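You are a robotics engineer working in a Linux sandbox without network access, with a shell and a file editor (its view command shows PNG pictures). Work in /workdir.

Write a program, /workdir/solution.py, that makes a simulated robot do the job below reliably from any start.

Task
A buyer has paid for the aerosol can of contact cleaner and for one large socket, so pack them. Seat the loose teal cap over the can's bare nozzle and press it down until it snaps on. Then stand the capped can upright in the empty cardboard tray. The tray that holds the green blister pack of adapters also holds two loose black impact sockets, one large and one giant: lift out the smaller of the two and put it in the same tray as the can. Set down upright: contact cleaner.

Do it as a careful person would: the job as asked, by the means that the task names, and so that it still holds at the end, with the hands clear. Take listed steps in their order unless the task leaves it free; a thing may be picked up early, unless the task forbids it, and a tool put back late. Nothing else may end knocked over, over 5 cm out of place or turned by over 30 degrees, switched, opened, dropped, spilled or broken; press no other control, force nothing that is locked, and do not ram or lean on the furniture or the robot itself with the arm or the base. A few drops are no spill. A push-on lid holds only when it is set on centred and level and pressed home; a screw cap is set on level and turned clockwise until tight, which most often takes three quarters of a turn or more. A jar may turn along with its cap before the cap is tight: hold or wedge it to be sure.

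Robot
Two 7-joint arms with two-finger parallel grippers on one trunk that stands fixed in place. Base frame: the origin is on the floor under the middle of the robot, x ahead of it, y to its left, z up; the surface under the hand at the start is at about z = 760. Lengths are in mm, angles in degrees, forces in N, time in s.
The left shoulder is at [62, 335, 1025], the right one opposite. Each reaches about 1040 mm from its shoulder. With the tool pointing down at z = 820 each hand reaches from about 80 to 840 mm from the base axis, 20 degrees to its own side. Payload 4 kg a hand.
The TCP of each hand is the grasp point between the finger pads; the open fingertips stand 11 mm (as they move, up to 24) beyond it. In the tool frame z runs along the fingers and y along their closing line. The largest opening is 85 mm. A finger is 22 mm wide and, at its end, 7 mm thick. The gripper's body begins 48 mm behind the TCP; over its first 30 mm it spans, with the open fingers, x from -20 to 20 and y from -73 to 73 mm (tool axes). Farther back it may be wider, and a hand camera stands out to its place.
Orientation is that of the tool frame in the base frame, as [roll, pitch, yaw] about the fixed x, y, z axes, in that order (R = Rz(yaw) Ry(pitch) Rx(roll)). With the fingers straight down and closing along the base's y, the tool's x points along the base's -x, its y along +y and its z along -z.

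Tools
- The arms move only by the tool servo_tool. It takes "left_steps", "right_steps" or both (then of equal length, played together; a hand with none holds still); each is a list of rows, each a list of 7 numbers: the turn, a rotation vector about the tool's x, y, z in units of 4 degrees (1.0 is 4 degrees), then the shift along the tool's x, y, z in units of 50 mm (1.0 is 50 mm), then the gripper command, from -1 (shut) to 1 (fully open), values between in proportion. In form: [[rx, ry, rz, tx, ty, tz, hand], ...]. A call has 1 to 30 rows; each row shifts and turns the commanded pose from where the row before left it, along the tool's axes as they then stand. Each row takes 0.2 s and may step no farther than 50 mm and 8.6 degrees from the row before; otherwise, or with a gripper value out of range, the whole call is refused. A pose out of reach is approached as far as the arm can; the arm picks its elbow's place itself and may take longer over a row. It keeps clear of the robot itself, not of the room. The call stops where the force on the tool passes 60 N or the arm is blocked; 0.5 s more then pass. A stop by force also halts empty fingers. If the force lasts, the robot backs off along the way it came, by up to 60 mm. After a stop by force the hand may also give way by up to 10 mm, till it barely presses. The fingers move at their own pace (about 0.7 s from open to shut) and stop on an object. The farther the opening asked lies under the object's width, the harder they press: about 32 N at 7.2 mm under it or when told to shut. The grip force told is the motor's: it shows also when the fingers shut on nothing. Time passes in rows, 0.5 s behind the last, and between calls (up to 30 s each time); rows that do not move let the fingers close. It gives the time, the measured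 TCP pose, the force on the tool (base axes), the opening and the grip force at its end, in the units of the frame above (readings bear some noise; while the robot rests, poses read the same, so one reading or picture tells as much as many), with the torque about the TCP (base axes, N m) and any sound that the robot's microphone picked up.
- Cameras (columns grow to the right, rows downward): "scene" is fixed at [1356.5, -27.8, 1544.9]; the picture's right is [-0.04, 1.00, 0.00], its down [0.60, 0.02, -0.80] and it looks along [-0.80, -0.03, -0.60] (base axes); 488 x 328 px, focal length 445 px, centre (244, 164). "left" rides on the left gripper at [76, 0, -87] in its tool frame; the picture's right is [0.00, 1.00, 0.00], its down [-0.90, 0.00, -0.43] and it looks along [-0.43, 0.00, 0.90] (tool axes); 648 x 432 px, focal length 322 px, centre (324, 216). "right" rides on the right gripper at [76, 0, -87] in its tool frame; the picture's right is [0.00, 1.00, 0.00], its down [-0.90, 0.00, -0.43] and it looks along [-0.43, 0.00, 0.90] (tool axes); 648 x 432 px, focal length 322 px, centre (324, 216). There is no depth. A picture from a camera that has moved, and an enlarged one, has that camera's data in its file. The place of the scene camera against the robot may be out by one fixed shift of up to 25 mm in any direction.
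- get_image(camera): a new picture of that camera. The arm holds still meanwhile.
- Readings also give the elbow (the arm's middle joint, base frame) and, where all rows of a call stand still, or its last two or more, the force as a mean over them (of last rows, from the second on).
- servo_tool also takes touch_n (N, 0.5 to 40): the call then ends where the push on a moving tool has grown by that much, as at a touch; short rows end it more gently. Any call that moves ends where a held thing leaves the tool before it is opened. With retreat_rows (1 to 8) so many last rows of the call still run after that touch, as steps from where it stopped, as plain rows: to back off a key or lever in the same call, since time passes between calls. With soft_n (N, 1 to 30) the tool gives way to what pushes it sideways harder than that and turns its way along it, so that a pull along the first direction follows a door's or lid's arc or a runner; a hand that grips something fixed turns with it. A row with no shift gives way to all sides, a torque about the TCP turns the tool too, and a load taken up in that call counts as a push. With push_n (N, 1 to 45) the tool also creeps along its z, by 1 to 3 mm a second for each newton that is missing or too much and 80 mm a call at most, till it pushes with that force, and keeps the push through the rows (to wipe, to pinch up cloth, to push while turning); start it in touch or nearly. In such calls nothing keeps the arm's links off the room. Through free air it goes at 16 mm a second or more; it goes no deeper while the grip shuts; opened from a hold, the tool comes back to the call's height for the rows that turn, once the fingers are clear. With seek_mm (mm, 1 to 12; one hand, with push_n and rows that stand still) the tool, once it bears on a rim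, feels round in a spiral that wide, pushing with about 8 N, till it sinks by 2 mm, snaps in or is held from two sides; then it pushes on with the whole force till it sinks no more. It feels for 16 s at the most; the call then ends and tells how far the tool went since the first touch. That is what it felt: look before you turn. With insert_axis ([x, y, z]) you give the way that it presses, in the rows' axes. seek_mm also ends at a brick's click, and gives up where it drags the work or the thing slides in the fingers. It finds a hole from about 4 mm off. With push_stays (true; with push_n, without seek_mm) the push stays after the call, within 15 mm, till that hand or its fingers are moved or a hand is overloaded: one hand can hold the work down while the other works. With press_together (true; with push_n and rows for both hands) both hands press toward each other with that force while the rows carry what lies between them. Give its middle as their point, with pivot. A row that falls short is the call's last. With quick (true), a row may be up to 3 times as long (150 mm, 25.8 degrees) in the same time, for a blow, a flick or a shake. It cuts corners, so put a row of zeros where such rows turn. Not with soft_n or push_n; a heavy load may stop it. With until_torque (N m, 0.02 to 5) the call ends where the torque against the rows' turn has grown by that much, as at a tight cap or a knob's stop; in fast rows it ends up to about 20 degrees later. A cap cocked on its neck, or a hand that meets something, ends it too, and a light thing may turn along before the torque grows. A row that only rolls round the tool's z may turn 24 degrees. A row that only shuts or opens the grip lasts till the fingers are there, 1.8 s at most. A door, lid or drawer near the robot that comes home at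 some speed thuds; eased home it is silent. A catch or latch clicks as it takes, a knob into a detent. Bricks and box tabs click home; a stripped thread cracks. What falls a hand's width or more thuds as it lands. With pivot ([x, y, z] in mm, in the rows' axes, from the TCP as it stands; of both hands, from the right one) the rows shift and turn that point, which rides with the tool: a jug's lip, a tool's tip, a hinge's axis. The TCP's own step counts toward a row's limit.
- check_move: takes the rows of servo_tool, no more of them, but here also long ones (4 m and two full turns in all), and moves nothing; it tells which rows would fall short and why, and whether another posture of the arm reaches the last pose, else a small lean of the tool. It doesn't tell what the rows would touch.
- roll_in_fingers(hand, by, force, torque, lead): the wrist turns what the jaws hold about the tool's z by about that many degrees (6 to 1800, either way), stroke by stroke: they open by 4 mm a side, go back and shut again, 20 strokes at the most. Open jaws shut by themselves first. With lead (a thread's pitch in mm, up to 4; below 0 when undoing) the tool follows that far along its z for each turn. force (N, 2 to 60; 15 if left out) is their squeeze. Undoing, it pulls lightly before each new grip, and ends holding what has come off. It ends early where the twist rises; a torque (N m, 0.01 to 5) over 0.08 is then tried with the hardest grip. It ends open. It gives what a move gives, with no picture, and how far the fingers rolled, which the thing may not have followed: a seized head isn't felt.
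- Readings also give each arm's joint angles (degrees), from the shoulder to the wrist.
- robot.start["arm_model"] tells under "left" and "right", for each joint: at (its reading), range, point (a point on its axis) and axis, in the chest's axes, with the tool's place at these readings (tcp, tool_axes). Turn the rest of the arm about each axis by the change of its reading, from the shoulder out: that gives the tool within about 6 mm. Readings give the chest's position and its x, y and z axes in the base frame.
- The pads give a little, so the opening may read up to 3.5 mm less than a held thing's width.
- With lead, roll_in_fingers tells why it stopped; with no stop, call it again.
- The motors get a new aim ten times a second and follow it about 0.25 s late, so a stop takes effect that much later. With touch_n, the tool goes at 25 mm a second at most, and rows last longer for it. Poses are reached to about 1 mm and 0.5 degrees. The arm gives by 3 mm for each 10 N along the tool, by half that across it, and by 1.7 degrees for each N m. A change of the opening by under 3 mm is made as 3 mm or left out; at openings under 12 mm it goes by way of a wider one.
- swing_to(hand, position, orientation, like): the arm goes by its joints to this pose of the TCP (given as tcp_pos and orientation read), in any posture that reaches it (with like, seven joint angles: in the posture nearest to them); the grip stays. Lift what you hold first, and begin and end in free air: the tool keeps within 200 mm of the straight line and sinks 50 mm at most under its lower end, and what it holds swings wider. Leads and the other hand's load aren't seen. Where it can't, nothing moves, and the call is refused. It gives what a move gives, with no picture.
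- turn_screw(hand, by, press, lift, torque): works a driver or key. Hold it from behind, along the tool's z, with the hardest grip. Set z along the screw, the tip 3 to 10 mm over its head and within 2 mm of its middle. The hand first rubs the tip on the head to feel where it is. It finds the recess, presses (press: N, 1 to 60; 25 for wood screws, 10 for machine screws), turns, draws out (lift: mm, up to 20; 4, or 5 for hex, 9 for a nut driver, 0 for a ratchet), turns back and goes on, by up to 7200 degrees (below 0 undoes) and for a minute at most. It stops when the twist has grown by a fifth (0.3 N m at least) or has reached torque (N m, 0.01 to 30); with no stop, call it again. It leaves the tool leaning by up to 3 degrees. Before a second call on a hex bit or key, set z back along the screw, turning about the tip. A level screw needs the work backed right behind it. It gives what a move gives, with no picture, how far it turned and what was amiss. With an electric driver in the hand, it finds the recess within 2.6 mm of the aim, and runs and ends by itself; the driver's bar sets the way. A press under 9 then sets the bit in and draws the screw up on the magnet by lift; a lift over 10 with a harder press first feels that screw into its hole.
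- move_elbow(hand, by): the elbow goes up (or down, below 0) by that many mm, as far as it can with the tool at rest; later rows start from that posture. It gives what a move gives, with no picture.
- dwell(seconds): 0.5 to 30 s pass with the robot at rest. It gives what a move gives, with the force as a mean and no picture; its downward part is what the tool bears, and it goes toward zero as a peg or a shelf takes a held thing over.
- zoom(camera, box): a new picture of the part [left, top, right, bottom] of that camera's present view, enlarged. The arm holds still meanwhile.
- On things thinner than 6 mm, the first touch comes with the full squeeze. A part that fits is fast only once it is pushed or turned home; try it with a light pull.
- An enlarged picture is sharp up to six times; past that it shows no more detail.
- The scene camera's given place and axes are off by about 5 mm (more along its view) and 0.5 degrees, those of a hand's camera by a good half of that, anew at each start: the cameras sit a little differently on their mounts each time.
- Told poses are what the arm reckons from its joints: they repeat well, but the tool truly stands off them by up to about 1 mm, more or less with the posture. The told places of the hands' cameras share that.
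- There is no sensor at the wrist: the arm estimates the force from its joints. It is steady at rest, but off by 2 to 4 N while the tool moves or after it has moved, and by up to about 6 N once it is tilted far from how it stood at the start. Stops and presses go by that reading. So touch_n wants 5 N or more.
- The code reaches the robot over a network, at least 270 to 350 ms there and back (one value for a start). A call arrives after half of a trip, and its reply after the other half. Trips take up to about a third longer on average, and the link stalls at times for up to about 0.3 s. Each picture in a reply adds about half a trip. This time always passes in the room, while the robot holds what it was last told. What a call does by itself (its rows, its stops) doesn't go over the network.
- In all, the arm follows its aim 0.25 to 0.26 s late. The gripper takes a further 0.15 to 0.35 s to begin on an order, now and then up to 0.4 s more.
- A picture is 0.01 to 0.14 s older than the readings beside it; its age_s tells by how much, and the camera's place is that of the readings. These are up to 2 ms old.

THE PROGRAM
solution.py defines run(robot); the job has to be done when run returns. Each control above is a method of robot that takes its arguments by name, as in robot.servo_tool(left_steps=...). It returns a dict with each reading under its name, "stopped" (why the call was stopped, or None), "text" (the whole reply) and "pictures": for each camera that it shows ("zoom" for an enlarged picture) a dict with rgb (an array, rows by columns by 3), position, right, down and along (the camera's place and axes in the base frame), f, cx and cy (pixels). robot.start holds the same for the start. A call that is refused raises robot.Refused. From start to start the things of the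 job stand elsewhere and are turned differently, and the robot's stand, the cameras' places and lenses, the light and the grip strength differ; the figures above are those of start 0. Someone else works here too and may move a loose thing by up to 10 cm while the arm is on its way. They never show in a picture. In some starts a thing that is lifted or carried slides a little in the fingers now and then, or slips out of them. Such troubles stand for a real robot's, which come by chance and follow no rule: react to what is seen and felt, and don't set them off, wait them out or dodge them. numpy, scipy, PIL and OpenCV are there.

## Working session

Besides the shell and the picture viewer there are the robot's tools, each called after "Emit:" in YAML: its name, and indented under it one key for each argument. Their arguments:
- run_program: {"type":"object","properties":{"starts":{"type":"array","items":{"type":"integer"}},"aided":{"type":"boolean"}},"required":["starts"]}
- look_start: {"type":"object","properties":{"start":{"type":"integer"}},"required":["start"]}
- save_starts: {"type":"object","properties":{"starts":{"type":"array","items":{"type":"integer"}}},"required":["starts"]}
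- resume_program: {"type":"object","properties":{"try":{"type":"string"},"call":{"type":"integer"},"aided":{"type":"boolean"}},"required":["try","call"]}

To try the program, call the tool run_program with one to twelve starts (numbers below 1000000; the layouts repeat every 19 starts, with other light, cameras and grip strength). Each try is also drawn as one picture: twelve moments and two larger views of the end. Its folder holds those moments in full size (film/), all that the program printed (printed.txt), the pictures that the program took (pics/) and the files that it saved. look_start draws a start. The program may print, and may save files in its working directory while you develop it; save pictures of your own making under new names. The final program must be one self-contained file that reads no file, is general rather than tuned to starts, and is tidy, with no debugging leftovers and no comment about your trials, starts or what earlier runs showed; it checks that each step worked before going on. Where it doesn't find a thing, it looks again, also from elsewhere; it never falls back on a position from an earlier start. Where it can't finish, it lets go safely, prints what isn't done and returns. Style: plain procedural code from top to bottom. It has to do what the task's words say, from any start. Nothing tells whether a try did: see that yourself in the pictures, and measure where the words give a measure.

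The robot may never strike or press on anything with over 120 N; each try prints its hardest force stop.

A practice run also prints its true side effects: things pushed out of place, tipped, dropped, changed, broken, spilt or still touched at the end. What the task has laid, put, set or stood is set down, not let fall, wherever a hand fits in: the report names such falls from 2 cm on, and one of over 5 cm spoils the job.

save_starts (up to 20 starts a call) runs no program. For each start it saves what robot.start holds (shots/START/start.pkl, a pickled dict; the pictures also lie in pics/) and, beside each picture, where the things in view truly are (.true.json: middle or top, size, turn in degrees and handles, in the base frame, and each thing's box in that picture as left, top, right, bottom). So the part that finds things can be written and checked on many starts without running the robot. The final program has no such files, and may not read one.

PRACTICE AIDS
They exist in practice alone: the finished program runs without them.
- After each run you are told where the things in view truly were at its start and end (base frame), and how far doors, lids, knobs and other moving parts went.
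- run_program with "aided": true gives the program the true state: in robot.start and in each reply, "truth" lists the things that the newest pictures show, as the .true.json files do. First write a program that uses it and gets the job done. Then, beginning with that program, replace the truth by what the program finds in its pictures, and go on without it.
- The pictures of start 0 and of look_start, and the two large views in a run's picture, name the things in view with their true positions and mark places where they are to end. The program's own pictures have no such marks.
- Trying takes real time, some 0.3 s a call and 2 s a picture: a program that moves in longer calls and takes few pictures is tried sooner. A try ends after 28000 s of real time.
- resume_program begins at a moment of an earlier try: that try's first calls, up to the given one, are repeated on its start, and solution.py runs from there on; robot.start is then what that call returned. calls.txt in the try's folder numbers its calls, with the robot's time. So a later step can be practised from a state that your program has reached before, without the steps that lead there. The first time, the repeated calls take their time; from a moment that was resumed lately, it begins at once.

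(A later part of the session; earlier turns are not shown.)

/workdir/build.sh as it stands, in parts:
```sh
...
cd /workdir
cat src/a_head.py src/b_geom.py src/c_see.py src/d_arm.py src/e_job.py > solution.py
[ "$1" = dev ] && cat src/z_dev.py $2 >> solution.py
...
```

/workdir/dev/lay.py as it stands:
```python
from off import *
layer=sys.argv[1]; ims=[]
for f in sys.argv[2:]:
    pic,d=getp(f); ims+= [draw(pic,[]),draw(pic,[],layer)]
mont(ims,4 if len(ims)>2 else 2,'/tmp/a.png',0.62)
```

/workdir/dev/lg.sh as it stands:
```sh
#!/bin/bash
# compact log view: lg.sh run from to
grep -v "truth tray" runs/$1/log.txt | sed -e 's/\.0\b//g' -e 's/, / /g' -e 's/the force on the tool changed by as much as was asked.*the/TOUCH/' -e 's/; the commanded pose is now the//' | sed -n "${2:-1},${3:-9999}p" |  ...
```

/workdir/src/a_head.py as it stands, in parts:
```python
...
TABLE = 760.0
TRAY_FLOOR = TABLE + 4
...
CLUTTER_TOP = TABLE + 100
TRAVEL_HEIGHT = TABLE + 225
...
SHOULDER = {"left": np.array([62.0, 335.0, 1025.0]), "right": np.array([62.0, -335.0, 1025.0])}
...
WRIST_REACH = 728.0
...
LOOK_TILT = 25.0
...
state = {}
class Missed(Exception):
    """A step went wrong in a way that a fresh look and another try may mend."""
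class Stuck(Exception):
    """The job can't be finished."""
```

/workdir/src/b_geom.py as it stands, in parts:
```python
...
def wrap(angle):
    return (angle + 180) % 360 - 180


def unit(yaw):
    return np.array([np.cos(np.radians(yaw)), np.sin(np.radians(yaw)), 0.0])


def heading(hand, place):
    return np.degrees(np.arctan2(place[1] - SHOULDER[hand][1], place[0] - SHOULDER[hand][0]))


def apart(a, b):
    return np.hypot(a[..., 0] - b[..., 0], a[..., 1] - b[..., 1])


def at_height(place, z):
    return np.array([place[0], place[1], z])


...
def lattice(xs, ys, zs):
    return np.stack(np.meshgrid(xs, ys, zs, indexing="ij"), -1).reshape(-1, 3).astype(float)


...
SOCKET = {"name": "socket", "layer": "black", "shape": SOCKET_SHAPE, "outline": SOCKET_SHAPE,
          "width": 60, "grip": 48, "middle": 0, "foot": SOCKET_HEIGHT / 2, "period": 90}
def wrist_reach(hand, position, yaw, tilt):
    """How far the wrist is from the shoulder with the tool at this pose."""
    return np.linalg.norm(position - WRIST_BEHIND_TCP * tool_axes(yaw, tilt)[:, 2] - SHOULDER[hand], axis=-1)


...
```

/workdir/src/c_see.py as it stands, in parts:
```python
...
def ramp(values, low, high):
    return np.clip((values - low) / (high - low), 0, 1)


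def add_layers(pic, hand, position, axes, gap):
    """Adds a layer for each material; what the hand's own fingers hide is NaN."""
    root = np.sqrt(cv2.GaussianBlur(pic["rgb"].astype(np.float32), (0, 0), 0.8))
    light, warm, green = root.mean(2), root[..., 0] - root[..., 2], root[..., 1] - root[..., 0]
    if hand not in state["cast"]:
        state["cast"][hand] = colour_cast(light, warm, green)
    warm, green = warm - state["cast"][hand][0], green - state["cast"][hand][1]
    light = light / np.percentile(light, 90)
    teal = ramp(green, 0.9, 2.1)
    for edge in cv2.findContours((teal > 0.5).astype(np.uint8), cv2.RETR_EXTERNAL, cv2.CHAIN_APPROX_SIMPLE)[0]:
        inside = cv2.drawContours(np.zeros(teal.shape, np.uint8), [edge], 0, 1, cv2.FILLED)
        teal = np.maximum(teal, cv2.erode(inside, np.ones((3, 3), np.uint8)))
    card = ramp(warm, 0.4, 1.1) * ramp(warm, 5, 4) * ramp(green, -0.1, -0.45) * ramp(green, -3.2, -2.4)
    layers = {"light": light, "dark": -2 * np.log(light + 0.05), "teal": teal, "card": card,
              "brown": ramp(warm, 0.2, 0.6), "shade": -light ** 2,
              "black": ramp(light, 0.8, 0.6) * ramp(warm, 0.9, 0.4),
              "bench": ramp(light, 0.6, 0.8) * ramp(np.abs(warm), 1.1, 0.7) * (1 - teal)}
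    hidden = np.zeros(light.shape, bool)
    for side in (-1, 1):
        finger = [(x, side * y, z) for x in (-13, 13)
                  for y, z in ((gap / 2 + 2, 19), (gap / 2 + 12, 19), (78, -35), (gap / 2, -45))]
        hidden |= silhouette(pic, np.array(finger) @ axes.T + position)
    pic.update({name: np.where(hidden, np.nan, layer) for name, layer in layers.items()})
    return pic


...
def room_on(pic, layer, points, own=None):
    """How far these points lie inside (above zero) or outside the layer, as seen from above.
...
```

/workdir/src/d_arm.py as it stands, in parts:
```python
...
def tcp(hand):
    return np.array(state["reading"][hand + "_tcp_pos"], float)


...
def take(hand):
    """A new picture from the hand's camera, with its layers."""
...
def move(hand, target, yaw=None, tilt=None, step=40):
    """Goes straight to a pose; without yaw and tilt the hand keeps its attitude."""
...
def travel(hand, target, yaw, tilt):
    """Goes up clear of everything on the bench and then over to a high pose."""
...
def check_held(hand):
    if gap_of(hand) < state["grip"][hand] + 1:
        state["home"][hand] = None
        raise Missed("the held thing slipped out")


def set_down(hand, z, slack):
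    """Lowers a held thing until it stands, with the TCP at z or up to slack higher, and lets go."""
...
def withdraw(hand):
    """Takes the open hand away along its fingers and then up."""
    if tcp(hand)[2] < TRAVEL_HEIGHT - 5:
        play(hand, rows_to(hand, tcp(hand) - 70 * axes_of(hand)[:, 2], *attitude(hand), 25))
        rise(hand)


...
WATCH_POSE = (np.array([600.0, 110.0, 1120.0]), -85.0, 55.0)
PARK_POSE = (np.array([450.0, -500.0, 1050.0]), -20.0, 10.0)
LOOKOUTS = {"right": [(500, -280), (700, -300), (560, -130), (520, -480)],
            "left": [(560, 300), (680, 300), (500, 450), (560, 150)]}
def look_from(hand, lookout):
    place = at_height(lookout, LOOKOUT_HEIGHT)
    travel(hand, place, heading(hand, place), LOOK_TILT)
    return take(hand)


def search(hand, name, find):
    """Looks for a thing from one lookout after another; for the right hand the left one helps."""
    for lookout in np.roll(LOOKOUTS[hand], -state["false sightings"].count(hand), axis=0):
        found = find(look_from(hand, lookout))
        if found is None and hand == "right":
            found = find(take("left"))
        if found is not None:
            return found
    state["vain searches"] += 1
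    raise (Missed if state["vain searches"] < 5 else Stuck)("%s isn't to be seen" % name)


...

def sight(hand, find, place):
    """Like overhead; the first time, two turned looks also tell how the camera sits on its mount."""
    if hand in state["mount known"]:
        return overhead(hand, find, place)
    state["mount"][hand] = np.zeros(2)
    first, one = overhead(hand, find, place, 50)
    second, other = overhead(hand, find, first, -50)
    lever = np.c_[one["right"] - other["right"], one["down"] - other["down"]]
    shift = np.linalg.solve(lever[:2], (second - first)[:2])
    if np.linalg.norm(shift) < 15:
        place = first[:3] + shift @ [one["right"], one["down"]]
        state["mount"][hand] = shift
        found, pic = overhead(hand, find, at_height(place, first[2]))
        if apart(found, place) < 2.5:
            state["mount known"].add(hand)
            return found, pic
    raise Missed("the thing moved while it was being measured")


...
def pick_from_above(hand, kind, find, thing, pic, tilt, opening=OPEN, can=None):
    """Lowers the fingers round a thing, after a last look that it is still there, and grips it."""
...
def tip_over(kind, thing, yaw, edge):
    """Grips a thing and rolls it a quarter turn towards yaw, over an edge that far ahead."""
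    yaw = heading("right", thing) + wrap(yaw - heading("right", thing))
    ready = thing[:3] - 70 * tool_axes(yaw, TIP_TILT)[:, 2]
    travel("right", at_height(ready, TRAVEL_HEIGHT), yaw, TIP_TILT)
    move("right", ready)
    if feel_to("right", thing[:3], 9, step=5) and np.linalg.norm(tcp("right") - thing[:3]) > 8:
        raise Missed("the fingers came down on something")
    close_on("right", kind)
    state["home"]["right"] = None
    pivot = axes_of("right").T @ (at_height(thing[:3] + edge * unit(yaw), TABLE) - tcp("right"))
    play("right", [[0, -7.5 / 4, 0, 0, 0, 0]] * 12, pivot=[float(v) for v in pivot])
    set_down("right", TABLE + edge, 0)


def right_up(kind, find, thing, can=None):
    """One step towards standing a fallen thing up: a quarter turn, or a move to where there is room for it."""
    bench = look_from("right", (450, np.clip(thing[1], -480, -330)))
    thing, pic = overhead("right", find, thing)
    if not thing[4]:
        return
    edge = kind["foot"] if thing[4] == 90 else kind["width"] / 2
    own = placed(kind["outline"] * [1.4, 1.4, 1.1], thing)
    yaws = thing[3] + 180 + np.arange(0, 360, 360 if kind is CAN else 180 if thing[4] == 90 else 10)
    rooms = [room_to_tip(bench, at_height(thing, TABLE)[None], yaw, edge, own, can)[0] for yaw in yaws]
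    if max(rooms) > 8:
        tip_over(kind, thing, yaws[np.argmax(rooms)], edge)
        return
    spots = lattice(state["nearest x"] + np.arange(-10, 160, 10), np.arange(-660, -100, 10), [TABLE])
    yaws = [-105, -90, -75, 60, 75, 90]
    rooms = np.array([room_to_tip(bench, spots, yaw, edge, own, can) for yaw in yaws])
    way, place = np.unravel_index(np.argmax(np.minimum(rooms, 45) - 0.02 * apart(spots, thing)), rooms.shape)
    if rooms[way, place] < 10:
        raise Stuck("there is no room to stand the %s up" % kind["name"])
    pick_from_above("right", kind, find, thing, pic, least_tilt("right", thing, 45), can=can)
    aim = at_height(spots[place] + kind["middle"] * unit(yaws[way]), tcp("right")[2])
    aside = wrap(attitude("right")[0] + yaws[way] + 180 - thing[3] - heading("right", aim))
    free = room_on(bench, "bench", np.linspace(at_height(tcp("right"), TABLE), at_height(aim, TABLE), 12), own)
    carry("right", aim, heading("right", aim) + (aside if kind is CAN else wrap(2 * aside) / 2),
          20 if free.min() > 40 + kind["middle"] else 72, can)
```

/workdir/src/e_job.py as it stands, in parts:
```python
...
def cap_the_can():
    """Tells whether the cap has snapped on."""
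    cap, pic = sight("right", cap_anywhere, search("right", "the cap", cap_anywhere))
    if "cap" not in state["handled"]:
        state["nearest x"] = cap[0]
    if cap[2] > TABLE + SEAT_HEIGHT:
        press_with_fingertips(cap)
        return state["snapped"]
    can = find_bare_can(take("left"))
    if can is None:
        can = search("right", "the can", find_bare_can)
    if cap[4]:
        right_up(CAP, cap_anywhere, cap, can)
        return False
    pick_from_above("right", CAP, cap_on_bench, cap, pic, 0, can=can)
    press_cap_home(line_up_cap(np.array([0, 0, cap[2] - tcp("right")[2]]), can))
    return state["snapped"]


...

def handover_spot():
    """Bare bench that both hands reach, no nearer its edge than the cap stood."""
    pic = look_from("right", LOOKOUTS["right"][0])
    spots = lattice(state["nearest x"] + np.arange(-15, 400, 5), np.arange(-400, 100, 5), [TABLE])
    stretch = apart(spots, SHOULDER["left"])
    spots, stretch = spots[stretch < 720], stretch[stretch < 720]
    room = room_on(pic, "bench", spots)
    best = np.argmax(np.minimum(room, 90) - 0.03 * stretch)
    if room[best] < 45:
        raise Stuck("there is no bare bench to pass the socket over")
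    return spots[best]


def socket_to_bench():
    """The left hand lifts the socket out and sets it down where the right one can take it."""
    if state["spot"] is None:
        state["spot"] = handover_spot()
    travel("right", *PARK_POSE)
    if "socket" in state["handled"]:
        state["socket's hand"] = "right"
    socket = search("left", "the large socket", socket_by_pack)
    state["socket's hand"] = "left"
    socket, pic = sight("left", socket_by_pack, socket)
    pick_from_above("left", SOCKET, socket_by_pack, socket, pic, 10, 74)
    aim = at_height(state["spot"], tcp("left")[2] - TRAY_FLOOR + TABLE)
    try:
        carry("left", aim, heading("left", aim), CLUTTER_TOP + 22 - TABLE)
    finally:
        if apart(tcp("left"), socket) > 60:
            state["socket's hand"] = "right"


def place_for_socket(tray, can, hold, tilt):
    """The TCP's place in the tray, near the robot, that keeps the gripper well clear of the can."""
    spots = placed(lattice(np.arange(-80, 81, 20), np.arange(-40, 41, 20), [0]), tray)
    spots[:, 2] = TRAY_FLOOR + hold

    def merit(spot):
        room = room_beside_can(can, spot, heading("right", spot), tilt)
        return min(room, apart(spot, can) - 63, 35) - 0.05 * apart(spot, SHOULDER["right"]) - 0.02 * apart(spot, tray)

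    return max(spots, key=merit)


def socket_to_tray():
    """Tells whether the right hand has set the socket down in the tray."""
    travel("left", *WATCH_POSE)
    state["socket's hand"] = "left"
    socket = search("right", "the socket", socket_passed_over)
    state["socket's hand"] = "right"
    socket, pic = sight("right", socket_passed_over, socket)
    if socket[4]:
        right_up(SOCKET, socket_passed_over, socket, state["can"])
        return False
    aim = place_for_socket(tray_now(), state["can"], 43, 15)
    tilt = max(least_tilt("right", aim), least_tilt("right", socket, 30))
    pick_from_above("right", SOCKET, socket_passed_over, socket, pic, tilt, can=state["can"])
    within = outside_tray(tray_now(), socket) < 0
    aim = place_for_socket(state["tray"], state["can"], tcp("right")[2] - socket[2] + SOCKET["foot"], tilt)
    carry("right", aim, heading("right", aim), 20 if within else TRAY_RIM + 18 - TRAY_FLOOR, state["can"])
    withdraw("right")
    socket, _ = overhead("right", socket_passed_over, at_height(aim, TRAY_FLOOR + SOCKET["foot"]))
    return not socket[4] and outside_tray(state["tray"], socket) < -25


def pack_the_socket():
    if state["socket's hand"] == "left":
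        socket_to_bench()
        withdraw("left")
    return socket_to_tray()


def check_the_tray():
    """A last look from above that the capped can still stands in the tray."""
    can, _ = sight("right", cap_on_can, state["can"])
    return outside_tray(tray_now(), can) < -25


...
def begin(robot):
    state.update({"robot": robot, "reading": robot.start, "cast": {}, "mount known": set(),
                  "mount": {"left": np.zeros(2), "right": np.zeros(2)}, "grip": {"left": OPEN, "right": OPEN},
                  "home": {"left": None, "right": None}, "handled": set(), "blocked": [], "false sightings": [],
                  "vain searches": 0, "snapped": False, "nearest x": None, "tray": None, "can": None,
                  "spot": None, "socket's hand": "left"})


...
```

```bash
cd /workdir && cat > dev/sub.py <<'EOF'
def sub(path, old, new):
    path='/workdir/src/'+path
    s=open(path).read(); assert s.count(old)==1,(path,old,s.count(old)); open(path,'w').write(s.replace(old,new))
def cut(path, a, b, new):
    path='/workdir/src/'+path
    s=open(path).read(); assert s.count(a)==1 and s.count(b)==1,(path,a,b); open(path,'w').write(s[:s.index(a)]+new+s[s.index(b):])
EOF
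python - <<'EOF'
import sys; sys.path.insert(0,'dev')
from sub import *
sub('c_see.py','''              "bench": ramp(light, 0.6, 0.8) * ramp(np.abs(warm), 1.1, 0.7) * (1 - teal)}
''','''              "bench": cv2.morphologyEx(grey, cv2.MORPH_OPEN, cv2.getStructuringElement(cv2.MORPH_ELLIPSE, (19, 19)))}
''')
sub('c_see.py','''    layers = {"light"''','''    grey = ramp(light, 0.6, 0.8) * ramp(np.abs(warm), 1.1, 0.7) * (1 - teal)
    layers = {"light"''')
cut('d_arm.py','def search(','def sight(','''def search(hand, find):
    """Looks for a thing from one lookout after another; for the right hand the left one helps."""
    for lookout in LOOKOUTS[hand]:
        for camera in ("right", "left") if hand == "right" else ("left",):
            found = find(look_from(hand, lookout) if camera == hand else take(camera))
            if found is not None and sum(apart(found, place) < 30 for place in state["false sightings"]) < 2:
                return found
    return None


def must_find(hand, name, find):
    found = search(hand, find)
    if found is None:
        state["vain searches"] += 1
        raise (Missed if state["vain searches"] < 3 else Stuck)("%s isn't to be seen" % name)
    return found


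def overhead(hand, find, place, aside=0.0):
    """The thing's pose and picture from straight above it, with the hand turned that far aside."""
    for _ in range(4):
        yaw = heading(hand, place) + aside
        position = at_height(place, max(TRAVEL_HEIGHT, place[2] + 130)) - 32 * unit(yaw)
        while wrist_reach(hand, position, yaw, LOOK_TILT) > WRIST_REACH:
            position -= 5 * unit(heading(hand, position))
        travel(hand, position, yaw, LOOK_TILT)
        pic = take(hand)
        found = find(pic, place)
        if found is None:
            break
        if apart(found, place) < 20:
            return found, pic
        place = found
    state["false sightings"].append(place)
    raise Missed("the thing isn't where it was seen")


''')
sub('d_arm.py','look_from("right", (450, np.clip(thing[1], -480, -330)))','look_from("right", (state["nearest x"] - 70, np.clip(thing[1], -480, -330)))')
sub('d_arm.py','''    yaw = heading("right", thing) + wrap(yaw - heading("right", thing))
''','''    yaw = wrap(yaw)
''')
s=open('src/e_job.py').read()
s=s.replace('search("right", "the','must_find("right", "the'); open('src/e_job.py','w').write(s)
cut('e_job.py','def handover_spot(','def place_for_socket(','''def handover_spot():
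    """Bare bench that both hands reach, as far from its edge as may be."""
    pic = look_from("right", LOOKOUTS["right"][0])
    spots = lattice(state["nearest x"] + np.arange(-15, 400, 5), np.arange(-400, 100, 5), [TABLE])
    spots = spots[apart(spots, SHOULDER["left"]) < 735]
    room = room_on(pic, "bench", spots)
    best = np.argmax(np.minimum(room, 65) + 0.15 * spots[:, 0])
    if room[best] < 45:
        raise Stuck("there is no bare bench to pass the socket over")
    return spots[best]


def socket_to_bench():
    """The left hand lifts the socket out and sets it down where the right one can take it."""
    if state["spot"] is None:
        state["spot"] = handover_spot()
    travel("right", *PARK_POSE)
    socket, pic = sight("left", socket_by_pack, must_find("left", "the large socket", socket_by_pack))
    state["lifted out"] = False
    pick_from_above("left", SOCKET, socket_by_pack, socket, pic, 10, 74)
    hold = tcp("left")[2] - TRAY_FLOOR
    move("left", at_height(tcp("left"), CLUTTER_TOP + 35 + hold), step=25)
    check_held("left")
    state["lifted out"] = True
    move("left", at_height(state["spot"], CLUTTER_TOP - 12 + hold), heading("left", state["spot"]), 10)
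    check_held("left")
    set_down("left", TABLE + hold, 25)
    withdraw("left")


''')
cut('e_job.py','def socket_to_tray(','    if socket[4]:\n        right_up(SOCKET','''def socket_to_tray(socket):
    """Tells whether the right hand has set the socket down in the tray."""
    socket, pic = sight("right", socket_passed_over, socket)
''')
cut('e_job.py','def pack_the_socket(','def check_the_tray(','''def pack_the_socket():
    """Once it is out of its tray, the socket is sought on the right hand's side first."""
    if state["lifted out"]:
        travel("left", *WATCH_POSE)
        socket = search("right", socket_passed_over)
        if socket is not None:
            return socket_to_tray(socket)
    socket_to_bench()
    return False


''')
sub('e_job.py','''"socket's hand": "left"''','''"lifted out": False''')
EOF
./build.sh dev; awk 'length>120{print FILENAME": "FNR}' src/[a-e]*.py; python dev/lay.py bench runs/015_start13/p048* runs/015_start15/p038*; python dev/t4.py sock runs/015_start15/p03[6-9]* runs/015_start13/p04[0-9]* 2>&1 | tail -3
```

```text
1212 solution.py
    c=d['T']['sock']['c']; rep(f,'sock',S.find_loose_socket(pic,np.array([510,-200]),420,760) if c[1]<0 else S.find_loose_socket(pic,c,120,764),d)
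                                        ^^^^^^^^^^^^^^^^^^^
AttributeError: module 'S' has no attribute 'find_loose_socket'. Did you mean: 'find_fallen_socket'?
```

View /tmp/a.png

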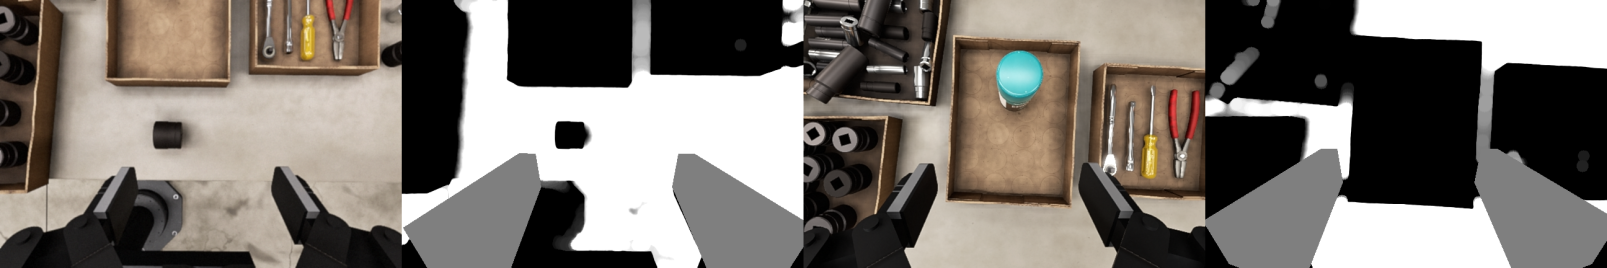

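Emit:
run_program:
  starts: [15,16,17,20,22,24,26,27]
  aided: true

```text
start 15: the program ran to its end; ended at 202 s after 120 calls; force stops 0; side effects: none; picture: runs/016_start15/film.png
truly, at the start (base frame, mm): contact cleaner can middle [436.0, -146.0, 841.0], turned 27.0 degrees; sold tray top [750.0, -310.0, 764.0], turned -90.0 degrees; large impact socket middle [587.0, 275.0, 792.0], turned -52.0 degrees; lid middle [460.0, -300.0, 783.0], turned -90.0 degrees; sliding t-bar middle [554.0, 184.0, 838.0], turned 175.0 degrees; sliding head middle [567.0, 183.0, 838.0], slid to 0.0 (shut -171.0, open 197.0); impact socket middle [430.0, 36.0, 794.0], turned -34.0 degrees; impact socket middle [520.0, 55.0, 796.0], turned -4.0 degrees; socket middle [418.0, 111.0, 794.0], turned -21.0 degrees; socket middle [487.0, 130.0, 796.0], turned -86.0 degrees; impact socket middle [547.0, 116.0, 795.0], turned -17.0 degrees; drive adapter middle [637.0, 151.0, 827.0], turned -6.0 degrees; impact socket middle [613.0, 24.0, 794.0], turned -57.0 degrees; heavy socket tray middle [551.0, 68.0, 790.0], turned -90.0 degrees; impact socket middle [598.0, 136.0, 790.0], turned -59.0 degrees; impact socket middle [637.0, 86.0, 794.0], turned -26.0 degrees
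truly, at the end (base frame, mm): contact cleaner can middle [808.0, -313.0, 844.0], turned -51.0 degrees; sold tray top [750.0, -310.0, 764.0], turned -90.0 degrees; large impact socket middle [672.0, -271.0, 792.0], turned -105.0 degrees; lid middle [808.0, -313.0, 916.0], turned -148.0 degrees; sold tray middle [750.0, -310.0, 787.0], turned -90.0 degrees; sliding head middle [567.0, 183.0, 838.0], slid to 0.0 (shut -171.0, open 197.0); sliding t-bar middle [554.0, 184.0, 838.0], turned 175.0 degrees; drive adapter middle [637.0, 151.0, 827.0], turned -6.0 degrees; impact socket middle [547.0, 116.0, 795.0], turned -17.0 degrees; impact socket middle [637.0, 86.0, 794.0], turned -26.0 degrees; drive adapter middle [676.0, 163.0, 810.0], turned -77.0 degrees; impact socket middle [598.0, 136.0, 790.0], turned -59.0 degrees; deep socket middle [879.0, -127.0, 791.0], turned 7.0 degrees; impact socket middle [613.0, 24.0, 794.0], turned -57.0 degrees; impact socket middle [520.0, 55.0, 796.0], turned -4.0 degrees; socket middle [824.0, -112.0, 780.0], turned 3.0 degrees
truly, parts that move: sliding head slides from -171 (shut) to 197 (open) mm: 0 at the start, 0 to 0 on the way, 0 at the end
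Done: the capped can and the large socket stand in the tray.

start 16: the program ran to its end; ended at 223 s after 123 calls; force stops 0; side effects: socket large tipped; picture: runs/016_start16/film.png
truly, at the start (base frame, mm): contact cleaner can middle [559.0, -142.0, 841.0], turned -89.0 degrees; sold tray top [800.0, -260.0, 764.0], turned -90.0 degrees; large impact socket middle [637.0, 325.0, 792.0], turned -52.0 degrees; lid middle [510.0, -250.0, 783.0], turned -90.0 degrees; impact socket middle [480.0, 86.0, 794.0], turned -34.0 degrees; socket middle [468.0, 161.0, 794.0], turned -21.0 degrees; impact socket middle [570.0, 105.0, 796.0], turned -4.0 degrees; socket middle [537.0, 180.0, 796.0], turned -86.0 degrees; sliding t-bar middle [604.0, 234.0, 838.0], turned 175.0 degrees; sliding head middle [617.0, 233.0, 838.0], slid to 0.0 (shut -171.0, open 197.0); impact socket middle [597.0, 166.0, 795.0], turned -17.0 degrees; heavy socket tray middle [601.0, 118.0, 790.0], turned -90.0 degrees; impact socket middle [663.0, 74.0, 794.0], turned -57.0 degrees; drive adapter middle [687.0, 201.0, 827.0], turned -6.0 degrees; impact socket middle [648.0, 186.0, 790.0], turned -59.0 degrees; impact socket middle [687.0, 136.0, 794.0], turned -26.0 degrees
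truly, at the end (base frame, mm): contact cleaner can middle [858.0, -263.0, 844.0], turned -141.0 degrees; sold tray top [800.0, -260.0, 764.0], turned -90.0 degrees; large impact socket middle [778.0, -327.0, 794.0], turned -12.0 degrees; lid middle [858.0, -263.0, 916.0], turned -140.0 degrees; sold tray middle [800.0, -260.0, 787.0], turned -90.0 degrees; ratchet handle middle [795.0, -475.0, 777.0], turned 0.0 degrees; extension bar middle [785.0, -520.0, 771.0], turned 0.0 degrees; flat screwdriver middle [795.0, -560.0, 776.0], turned 0.0 degrees; new stock tray middle [795.0, -560.0, 787.0], turned -90.0 degrees; sliding head middle [617.0, 233.0, 838.0], slid to 0.0 (shut -171.0, open 197.0); sliding t-bar middle [604.0, 234.0, 838.0], turned 175.0 degrees; drive adapter middle [687.0, 201.0, 827.0], turned -6.0 degrees; impact socket middle [570.0, 105.0, 796.0], turned -4.0 degrees; impact socket middle [597.0, 166.0, 795.0], turned -17.0 degrees; impact socket middle [663.0, 74.0, 794.0], turned -57.0 degrees; combination pliers middle [794.0, -624.0, 769.0], turned 0.0 degrees
truly, parts that move: sliding head slides from -171 (shut) to 197 (open) mm: 0 at the start, 0 to 0 on the way, 0 at the end; pliers handle turns from 0 (shut) to 32 (open) degrees: 0.8 at the start, 0.8 to 0.8 on the way, 0.8 at the end
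Trying again: the right hand can't reach its aim
The right hand couldn't be cleared.
Stopped: the right hand can't reach its aim. Not done: put the socket in the tray; check the tray.

start 17: the program ran to its end; ended at 227 s after 133 calls; force stops 0; side effects: none; picture: runs/016_start17/film.png
truly, at the start (base frame, mm): contact cleaner can middle [485.0, -230.0, 841.0], turned -159.0 degrees; sold tray top [800.0, -360.0, 764.0], turned -90.0 degrees; large impact socket middle [637.0, 225.0, 792.0], turned -52.0 degrees; sliding t-bar middle [604.0, 134.0, 838.0], turned 175.0 degrees; sliding head middle [617.0, 133.0, 838.0], slid to 0.0 (shut -171.0, open 197.0); impact socket middle [570.0, 5.0, 796.0], turned -4.0 degrees; socket middle [537.0, 80.0, 796.0], turned -86.0 degrees; impact socket middle [597.0, 66.0, 795.0], turned -17.0 degrees; impact socket middle [480.0, -14.0, 794.0], turned -34.0 degrees; socket middle [468.0, 61.0, 794.0], turned -21.0 degrees; drive adapter middle [687.0, 101.0, 827.0], turned -6.0 degrees; heavy socket tray middle [601.0, 19.0, 790.0], turned -90.0 degrees; impact socket middle [663.0, -26.0, 794.0], turned -57.0 degrees; impact socket middle [648.0, 86.0, 790.0], turned -59.0 degrees; impact socket middle [687.0, 36.0, 794.0], turned -26.0 degrees; extension bar middle [644.0, 122.0, 774.0], turned 178.0 degrees
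truly, at the end (base frame, mm): contact cleaner can middle [854.0, -363.0, 844.0], turned 140.0 degrees; sold tray top [800.0, -360.0, 764.0], turned -90.0 degrees; large impact socket middle [720.0, -320.0, 792.0], turned 31.0 degrees; lid middle [854.0, -363.0, 916.0], turned -106.0 degrees; sold tray middle [800.0, -360.0, 787.0], turned -90.0 degrees; sliding head middle [617.0, 133.0, 838.0], slid to 0.0 (shut -171.0, open 197.0); sliding t-bar middle [604.0, 134.0, 838.0], turned 175.0 degrees; drive adapter middle [687.0, 101.0, 827.0], turned -6.0 degrees; impact socket middle [597.0, 66.0, 795.0], turned -17.0 degrees; socket middle [537.0, 80.0, 796.0], turned -86.0 degrees; deep socket middle [929.0, -177.0, 791.0], turned 7.0 degrees; impact socket middle [648.0, 86.0, 790.0], turned -59.0 degrees; socket middle [874.0, -162.0, 780.0], turned 3.0 degrees; impact socket middle [570.0, 5.0, 796.0], turned -4.0 degrees; drive adapter middle [726.0, 113.0, 810.0], turned -77.0 degrees; impact socket middle [687.0, 36.0, 794.0], turned -26.0 degrees
truly, parts that move: sliding head slides from -171 (shut) to 197 (open) mm: 0 at the start, 0 to 0 on the way, 0 at the end
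Trying again: the fingers came down on something
Done: the capped can and the large socket stand in the tray.

start 20: the program ran to its end; ended at 204 s after 118 calls; force stops 0; side effects: none; picture: runs/016_start20/film.png
truly, at the start (base frame, mm): contact cleaner can middle [457.0, -213.0, 841.0], turned -17.0 degrees; sold tray top [750.0, -310.0, 764.0], turned -90.0 degrees; large impact socket middle [587.0, 275.0, 792.0], turned -52.0 degrees; sliding t-bar middle [554.0, 184.0, 838.0], turned 175.0 degrees; sliding head middle [567.0, 183.0, 838.0], slid to 0.0 (shut -171.0, open 197.0); socket middle [487.0, 130.0, 796.0], turned -86.0 degrees; socket middle [418.0, 111.0, 794.0], turned -21.0 degrees; impact socket middle [430.0, 36.0, 794.0], turned -34.0 degrees; lid middle [460.0, -300.0, 783.0], turned -90.0 degrees; impact socket middle [520.0, 55.0, 796.0], turned -4.0 degrees; impact socket middle [547.0, 116.0, 795.0], turned -17.0 degrees; drive adapter middle [637.0, 151.0, 827.0], turned -6.0 degrees; heavy socket tray middle [551.0, 69.0, 790.0], turned -90.0 degrees; impact socket middle [598.0, 136.0, 790.0], turned -59.0 degrees; impact socket middle [613.0, 24.0, 794.0], turned -57.0 degrees; impact socket middle [637.0, 86.0, 794.0], turned -26.0 degrees
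truly, at the end (base frame, mm): contact cleaner can middle [807.0, -320.0, 844.0], turned -84.0 degrees; sold tray top [750.0, -310.0, 764.0], turned -90.0 degrees; large impact socket middle [670.0, -275.0, 792.0], turned -105.0 degrees; lid middle [807.0, -320.0, 916.0], turned -101.0 degrees; sold tray middle [750.0, -310.0, 787.0], turned -90.0 degrees; sliding head middle [567.0, 183.0, 838.0], slid to 0.0 (shut -171.0, open 197.0); sliding t-bar middle [554.0, 184.0, 838.0], turned 175.0 degrees; drive adapter middle [637.0, 151.0, 827.0], turned -6.0 degrees; impact socket middle [637.0, 86.0, 794.0], turned -26.0 degrees; impact socket middle [547.0, 116.0, 795.0], turned -17.0 degrees; drive adapter middle [676.0, 163.0, 810.0], turned -77.0 degrees; impact socket middle [598.0, 136.0, 790.0], turned -59.0 degrees; impact socket middle [613.0, 24.0, 794.0], turned -57.0 degrees; impact socket middle [520.0, 55.0, 796.0], turned -4.0 degrees; deep socket middle [879.0, -127.0, 791.0], turned 7.0 degrees; impact socket middle [679.0, 124.0, 789.0], turned -77.0 degrees
truly, parts that move: sliding head slides from -171 (shut) to 197 (open) mm: 0 at the start, 0 to 0 on the way, 0 at the end
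Done: the capped can and the large socket stand in the tray.

start 22: the program ran to its end; ended at 541 s after 235 calls; force stops 0; side effects: none; picture: runs/016_start22/film.png
truly, at the start (base frame, mm): contact cleaner can middle [465.0, -119.0, 841.0], turned -89.0 degrees; sold tray top [750.0, -260.0, 764.0], turned -90.0 degrees; large impact socket middle [587.0, 325.0, 792.0], turned -52.0 degrees; lid middle [460.0, -250.0, 783.0], turned -90.0 degrees; impact socket middle [430.0, 86.0, 794.0], turned -34.0 degrees; socket middle [418.0, 161.0, 794.0], turned -21.0 degrees; socket middle [487.0, 180.0, 796.0], turned -86.0 degrees; impact socket middle [520.0, 105.0, 796.0], turned -4.0 degrees; sliding t-bar middle [554.0, 234.0, 838.0], turned 175.0 degrees; sliding head middle [567.0, 233.0, 838.0], slid to 0.0 (shut -171.0, open 197.0); impact socket middle [547.0, 166.0, 795.0], turned -17.0 degrees; heavy socket tray middle [551.0, 118.0, 790.0], turned -90.0 degrees; drive adapter middle [637.0, 201.0, 827.0], turned -6.0 degrees; impact socket middle [613.0, 74.0, 794.0], turned -57.0 degrees; impact socket middle [598.0, 186.0, 790.0], turned -59.0 degrees
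truly, at the end (base frame, mm): contact cleaner can middle [464.0, -120.0, 841.0], turned -91.0 degrees; sold tray top [750.0, -260.0, 764.0], turned -90.0 degrees; large impact socket middle [587.0, 325.0, 792.0], turned -52.0 degrees; lid middle [464.0, -120.0, 913.0], turned -95.0 degrees; drive adapter middle [637.0, 201.0, 827.0], turned -6.0 degrees; sliding head middle [567.0, 233.0, 838.0], slid to 0.0 (shut -171.0, open 197.0); sliding t-bar middle [554.0, 234.0, 838.0], turned 175.0 degrees; impact socket middle [613.0, 74.0, 794.0], turned -57.0 degrees; impact socket middle [637.0, 136.0, 794.0], turned -26.0 degrees; impact socket middle [520.0, 105.0, 796.0], turned -4.0 degrees; impact socket middle [547.0, 166.0, 795.0], turned -17.0 degrees; impact socket middle [598.0, 186.0, 790.0], turned -59.0 degrees; drive adapter middle [676.0, 213.0, 810.0], turned -77.0 degrees; impact socket middle [699.0, 63.0, 794.0], turned -71.0 degrees; impact socket middle [707.0, 130.0, 791.0], turned -55.0 degrees; impact socket middle [679.0, 174.0, 789.0], turned -77.0 degrees
truly, parts that move: sliding head slides from -171 (shut) to 197 (open) mm: 0 at the start, 0 to 0 on the way, 0 at the end
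Trying again: the can isn't where it was seen
Trying again: the can isn't where it was seen
Trying again: the can isn't where it was seen
Trying again: the can isn't where it was seen
Trying again: the can isn't where it was seen
Trying again: the can isn't where it was seen
Trying again: the can isn't where it was seen
Trying again: the can isn't where it was seen
Trying again: the can isn't where it was seen
Trying again: the can isn't where it was seen
Trying again: the can isn't where it was seen
Trying again: the can isn't where it was seen
Trying again: the can isn't where it was seen
Trying again: the can isn't where it was seen
Trying again: the can isn't where it was seen
Trying again: the can isn't where it was seen
Stopped: it didn't work in 16 tries. Not done: stand the can in the tray; put the socket in the tray; check the tray.

start 24: the program ran to its end; ended at 210 s after 121 calls; force stops 0; side effects: socket large tipped; picture: runs/016_start24/film.png
truly, at the start (base frame, mm): contact cleaner can middle [569.0, -147.0, 841.0], turned -19.0 degrees; sold tray top [800.0, -310.0, 764.0], turned -90.0 degrees; large impact socket middle [637.0, 275.0, 792.0], turned -52.0 degrees; sliding t-bar middle [604.0, 184.0, 838.0], turned 175.0 degrees; impact socket middle [570.0, 55.0, 796.0], turned -4.0 degrees; lid middle [510.0, -300.0, 783.0], turned -90.0 degrees; sliding head middle [617.0, 183.0, 838.0], slid to 0.0 (shut -171.0, open 197.0); socket middle [537.0, 130.0, 796.0], turned -86.0 degrees; impact socket middle [480.0, 36.0, 794.0], turned -34.0 degrees; impact socket middle [597.0, 116.0, 795.0], turned -17.0 degrees; socket middle [468.0, 111.0, 794.0], turned -21.0 degrees; drive adapter middle [687.0, 151.0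, 827.0], turned -6.0 degrees; impact socket middle [663.0, 24.0, 794.0], turned -57.0 degrees; heavy socket tray middle [601.0, 68.0, 790.0], turned -90.0 degrees; impact socket middle [648.0, 136.0, 790.0], turned -59.0 degrees; impact socket middle [687.0, 86.0, 794.0], turned -26.0 degrees
truly, at the end (base frame, mm): contact cleaner can middle [855.0, -307.0, 844.0], turned -74.0 degrees; sold tray top [800.0, -310.0, 764.0], turned -90.0 degrees; large impact socket middle [773.0, -377.0, 794.0], turned -7.0 degrees; lid middle [855.0, -307.0, 916.0], turned -129.0 degrees; sold tray middle [800.0, -310.0, 787.0], turned -90.0 degrees; ratchet handle middle [795.0, -525.0, 777.0], turned 0.0 degrees; extension bar middle [785.0, -570.0, 771.0], turned 0.0 degrees; flat screwdriver middle [795.0, -610.0, 776.0], turned 0.0 degrees; new stock tray middle [795.0, -610.0, 787.0], turned -90.0 degrees; sliding head middle [617.0, 183.0, 838.0], slid to 0.0 (shut -171.0, open 197.0); sliding t-bar middle [604.0, 184.0, 838.0], turned 175.0 degrees; drive adapter middle [687.0, 151.0, 827.0], turned -6.0 degrees; impact socket middle [597.0, 116.0, 795.0], turned -17.0 degrees; impact socket middle [570.0, 55.0, 796.0], turned -4.0 degrees; socket middle [537.0, 130.0, 796.0], turned -86.0 degrees; impact socket middle [648.0, 136.0, 790.0], turned -59.0 degrees
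truly, parts that move: sliding head slides from -171 (shut) to 197 (open) mm: 0 at the start, 0 to 0 on the way, 0 at the end; pliers handle turns from 0 (shut) to 32 (open) degrees: 0.8 at the start, 0.8 to 0.8 on the way, 0.8 at the end
Trying again: the right hand can't reach its aim
The right hand couldn't be cleared.
Stopped: the right hand can't reach its aim. Not done: put the socket in the tray; check the tray.

start 26: the program ran to its end; ended at 65 s after 37 calls; force stops 0; side effects: none; picture: runs/016_start26/film.png
truly, at the start (base frame, mm): contact cleaner can middle [571.0, -400.0, 841.0], turned 74.0 degrees; sold tray top [850.0, -310.0, 764.0], turned -90.0 degrees; large impact socket middle [687.0, 275.0, 792.0], turned -52.0 degrees; impact socket middle [530.0, 36.0, 794.0], turned -34.0 degrees; socket middle [518.0, 111.0, 794.0], turned -21.0 degrees; impact socket middle [620.0, 55.0, 796.0], turned -4.0 degrees; lid middle [560.0, -300.0, 783.0], turned -90.0 degrees; socket middle [587.0, 130.0, 796.0], turned -86.0 degrees; sliding t-bar middle [654.0, 184.0, 838.0], turned 175.0 degrees; impact socket middle [647.0, 116.0, 795.0], turned -17.0 degrees; sliding head middle [667.0, 183.0, 838.0], slid to 0.0 (shut -171.0, open 197.0); heavy socket tray middle [651.0, 68.0, 790.0], turned -90.0 degrees; impact socket middle [713.0, 24.0, 794.0], turned -57.0 degrees; drive adapter middle [737.0, 151.0, 827.0], turned -6.0 degrees
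truly, at the end (base frame, mm): contact cleaner can middle [571.0, -400.0, 841.0], turned 72.0 degrees; sold tray top [850.0, -310.0, 764.0], turned -90.0 degrees; large impact socket middle [687.0, 275.0, 792.0], turned -52.0 degrees; lid middle [571.0, -400.0, 913.0], turned -61.0 degrees; sliding t-bar middle [654.0, 184.0, 838.0], turned 175.0 degrees; sliding head middle [667.0, 183.0, 838.0], slid to 0.0 (shut -171.0, open 197.0); socket middle [587.0, 130.0, 796.0], turned -86.0 degrees; drive adapter middle [737.0, 151.0, 827.0], turned -6.0 degrees; impact socket middle [647.0, 116.0, 795.0], turned -17.0 degrees; impact socket middle [620.0, 55.0, 796.0], turned -4.0 degrees; socket middle [518.0, 111.0, 794.0], turned -21.0 degrees; impact socket middle [530.0, 36.0, 794.0], turned -34.0 degrees; impact socket middle [698.0, 136.0, 790.0], turned -59.0 degrees; heavy socket tray middle [651.0, 68.0, 790.0], turned -90.0 degrees; impact socket middle [737.0, 86.0, 794.0], turned -26.0 degrees; impact socket middle [713.0, 24.0, 794.0], turned -57.0 degrees
truly, parts that move: sliding head slides from -171 (shut) to 197 (open) mm: 0 at the start, 0 to 0 on the way, 0 at the end
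Stopped: it found no way there; nothing moved. Not done: stand the can in the tray; put the socket in the tray; check the tray.

start 27: the program ran to its end; ended at 223 s after 127 calls; force stops 0; side effects: none; picture: runs/016_start27/film.png
truly, at the start (base frame, mm): contact cleaner can middle [529.0, -243.0, 841.0], turned 87.0 degrees; sold tray top [750.0, -360.0, 764.0], turned -90.0 degrees; large impact socket middle [587.0, 225.0, 792.0], turned -52.0 degrees; lid middle [460.0, -350.0, 783.0], turned -90.0 degrees; sliding t-bar middle [554.0, 134.0, 838.0], turned 175.0 degrees; sliding head middle [567.0, 133.0, 838.0], slid to 0.0 (shut -171.0, open 197.0); impact socket middle [430.0, -14.0, 794.0], turned -34.0 degrees; impact socket middle [520.0, 5.0, 796.0], turned -4.0 degrees; socket middle [487.0, 80.0, 796.0], turned -86.0 degrees; socket middle [418.0, 61.0, 794.0], turned -21.0 degrees; impact socket middle [547.0, 66.0, 795.0], turned -17.0 degrees; drive adapter middle [637.0, 101.0, 827.0], turned -6.0 degrees; impact socket middle [613.0, -26.0, 794.0], turned -57.0 degrees; heavy socket tray middle [551.0, 18.0, 790.0], turned -90.0 degrees; impact socket middle [598.0, 86.0, 790.0], turned -59.0 degrees; impact socket middle [637.0, 36.0, 794.0], turned -26.0 degrees
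truly, at the end (base frame, mm): contact cleaner can middle [806.0, -364.0, 844.0], turned 28.0 degrees; sold tray top [750.0, -360.0, 764.0], turned -90.0 degrees; large impact socket middle [668.0, -400.0, 792.0], turned -132.0 degrees; lid middle [806.0, -363.0, 918.0], turned -138.0 degrees; sold tray middle [750.0, -360.0, 787.0], turned -90.0 degrees; sliding head middle [567.0, 133.0, 838.0], slid to 0.0 (shut -171.0, open 197.0); sliding t-bar middle [554.0, 134.0, 838.0], turned 175.0 degrees; drive adapter middle [637.0, 101.0, 827.0], turned -6.0 degrees; drive adapter middle [676.0, 113.0, 810.0], turned -77.0 degrees; impact socket middle [598.0, 86.0, 790.0], turned -59.0 degrees; impact socket middle [547.0, 66.0, 795.0], turned -17.0 degrees; deep socket middle [879.0, -177.0, 791.0], turned 7.0 degrees; impact socket middle [637.0, 36.0, 794.0], turned -26.0 degrees; socket middle [824.0, -162.0, 780.0], turned 3.0 degrees; flat screwdriver middle [867.0, 185.0, 873.0], turned 3.0 degrees; impact socket middle [679.0, 74.0, 789.0], turned -77.0 degrees
truly, parts that move: sliding head slides from -171 (shut) to 197 (open) mm: 0 at the start, 0 to 0 on the way, 0 at the end
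Trying again: the socket isn't where it was seen
Done: the capped can and the large socket stand in the tray.
```

```bash
cd /workdir && for s in 16 24; do echo == $s; dev/lg.sh 016_start$s | grep -B13 -A3 -m1 PRINT | grep -v "find_\|least" | cut -c1-140; done; echo == 17; dev/lg.sh 016_start17 | grep -B6 -m1 PRINT | cut -c1-150; echo == 22;  dev/lg.sh 016_start22 | grep -B5 -m1 PRINT | cut -c1-150; echo == 26; dev/lg.sh 016_start26 | tail -6 | cut -c1-150
```

```text
== 16
    t190.9 r [601.7 -72.3 803.4] [78.6 0.3] F [1.6 0.9 0.1] gap 85.2 0 J [14 55 -24 69 22 60 39] el 1267  
    t192.7 r [601.3 -71.9 803.5] [78.6 0.3] F [0.9 1.5 0] gap 58.8 37.6 J [14 55 -24 69 22 60 39] el 1267  
   place_for_socket [[839.4 -296.8 787 -90.4 0] [863.9 -258.8 917 0 0] 43.5 0] -> [798.9 -376.5 807.5] 0.0s
    t195.2 r [600.9 -72.4 875] [78.6 0.3] F [0.5 1.3 -9] gap 58.8 37 J [13 50 -26 65 21 68 40] el 1296  
        truth sock [600. -75. 859.] tilt 0 yaw 158
    t199.1 r [780.8 -350.6 877.1] [3.7 0.7] F [-0.4 1.7 -8.6] gap 58.8 37.3 J [-2 77 -8 2 8 101 5] el 1122  
        truth sock [ 779. -352.  861.] tilt 1 yaw 83
    t200.5 r [782.2 -354 876.2] [2.7 1] F [0.8 1.8 -8.1] gap 58.8 36.9 J [-2 77 -8 1 8 101 4] el 1120  
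        truth sock [ 780. -355.  861.] tilt 1 yaw 82
    t201.9 r [783 -356.9 875.9] [1.9 1.1] F [1.2 0.3 -7.8] gap 58.8 36.6 J [-2 77 -8 1 8 101 4] el 1119  
        truth sock [ 781. -358.  860.] tilt 1 yaw 82
PRINT Trying again: the right hand can't reach its aim
    t203.3 r [779.6 -357 879.2] [1.9 0.6] F [0.8 1.1 -8.8] gap 58.8 36.7 J [-2 77 -8 1 8 102 4] el 1121  
        truth sock [ 777. -358.  864.] tilt 1 yaw 82
    t204.8 r [780.5 -356.8 899.1] [1.9 1.8] F [2.2 1.6 -8.2] gap 58.8 37.1 J [-2 74 -8 3 8 101 4] el 1137  
== 24
    t179.4 r [606.3 -123.8 802.9] [79.5 0.1] F [0.1 -0.9 -0.3] gap 85.2 0 J [6 54 -29 73 27 59 41] el 1271  
    t181 r [606.5 -123.9 803.1] [79.5 0.1] F [0.9 -0.8 0.2] gap 58.8 41.4 J [6 54 -29 73 27 59 41] el 1271  
   place_for_socket [[832.5 -345.9 787 88.3 0] [854.5 -306 917 0 0] 43.1 0] -> [790.2 -424.7 807.1] 0.0s
    t183.3 r [606.1 -124 874.7] [79.5 0.1] F [-1 -1.9 -8.5] gap 58.8 42 J [6 49 -30 69 24 68 43] el 1300  
        truth sock [ 606. -126.  859.] tilt 0 yaw 159
    t187.2 r [775.7 -402.4 873.8] [-0.4 0.3] F [-0.9 -1 -7.9] gap 58.8 42.2 J [-6 77 -13 2 13 101 5] el 1120  
        truth sock [ 774. -402.  859.] tilt 0 yaw 79
    t188.6 r [776.6 -406.6 873.8] [-1.7 0.6] F [-1.3 -2.8 -6.9] gap 58.8 41.8 J [-6 77 -13 1 13 101 4] el 1119  
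        truth sock [ 775. -406.  859.] tilt 0 yaw 78
    t189.9 r [778 -408.6 873.9] [-2.5 0.8] F [-0.6 -1.7 -7.8] gap 58.8 41.6 J [-6 77 -13 1 13 101 4] el 1119  
        truth sock [ 776. -408.  859.] tilt 1 yaw 77
PRINT Trying again: the right hand can't reach its aim
    t191 r [774.3 -407.7 876.9] [-2.5 0.3] F [-0.6 -0.9 -8.3] gap 58.8 41.8 J [-6 77 -13 2 13 101 4] el 1122  
        truth sock [ 773. -408.  862.] tilt 0 yaw 77
    t192.4 r [775.1 -408 897.1] [-2.5 1.3] F [-1 -1.5 -8.4] gap 58.8 41.9 J [-6 75 -13 1 13 102 4] el 1132  
== 17
   roomiest_yaw ['right' 'socket' 'pic36' [591.8 -175.7 788 56.3 0] [591.8 -175.7 803] 0 85 [857.8 -361.8 917 0 0]] -> 81.3 0.0s
    t175.8 r [592.4 -176.8 985.4] [81.2 0.1] F [-1.4 -1.7 1.3] gap 85.2 0 J [1 39 -30 66 19 79 52] el 1352  
    t177.3 r [592.2 -174.7 873.4] [81.2 0.1] F [-0.7 -1.3 0.6] gap 85.2 0.1 J [0 46 -30 77 23 63 48] el 1322  
   find_socket ['pic38' [591.8 -175.7 788 56.3 0] 110 'bench'] -> [591.8 -176 788 56.3 0] 0.1s
    t181.4 r [591.4 -175.2 826.7] [81.3 0.1] F [-1.3 -0.9 1.2] gap 85.2 0.2 J [1 49 -28 80 25 57 47] el 1304 : TOUCH 
        truth sock [ 534. -196.  788.] tilt 0 yaw -33
PRINT Trying again: the fingers came down on something
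== 22
   side_yaw [[463.8 -119.5 913 0 0]] -> 73.2 0.0s
    t65.7 r [440.6 -129.3 1059.5] [28.3 25.2] F [0.6 -0.7 -2.5] gap 84.8 0.1 J [29 0 2 109 -1 45 2] el 1445  
    t73.1 r [440.9 -194.1 1060.2] [73 69.9] F [3.5 2.4 -3.7] gap 84.8 0.1 J [-26 20 0 124 109 -79 -36] el 1420  
    t75.3 r [440.9 -193.8 876.7] [73.1 70.3] F [0.5 1.8 -1.1] gap 84.8 0.1 J [-26 50 0 129 99 -70 -1] el 1296  
   find_cap ['pic14' 890] -> [466.3 -111.2 913 0 0] 0.0s
PRINT Trying again: the can isn't where it was seen
== 26
    t63.3 r [539.2 -396 1041.6] [-6.8 24.5] F [-1.3 0 0.9] gap 85.2 0 J [13 9 25 104 -8 44 9] el 1440  
   find_cap ['pic13' 890] -> [570.5 -399.9 913 0 0] 0.0s
   side_yaw [[570.5 -399.9 913 0 0]] -> 32.7 0.0s
    t64.9 r [539.4 -395.6 1060.6] [-6.8 24.7] F [0.1 -1.5 0.1] gap 85.2 0.1 J [13 8 25 102 -7 47 8] el 1441  
PRINT Stopped: it found no way there; nothing moved. Not done: stand the can in the tray; put the socket in the tray; check the tray.
mount {'left': array([0. 0.]) 'right': array([ 3.76937725 -1.63661139])} clock 64.9
```

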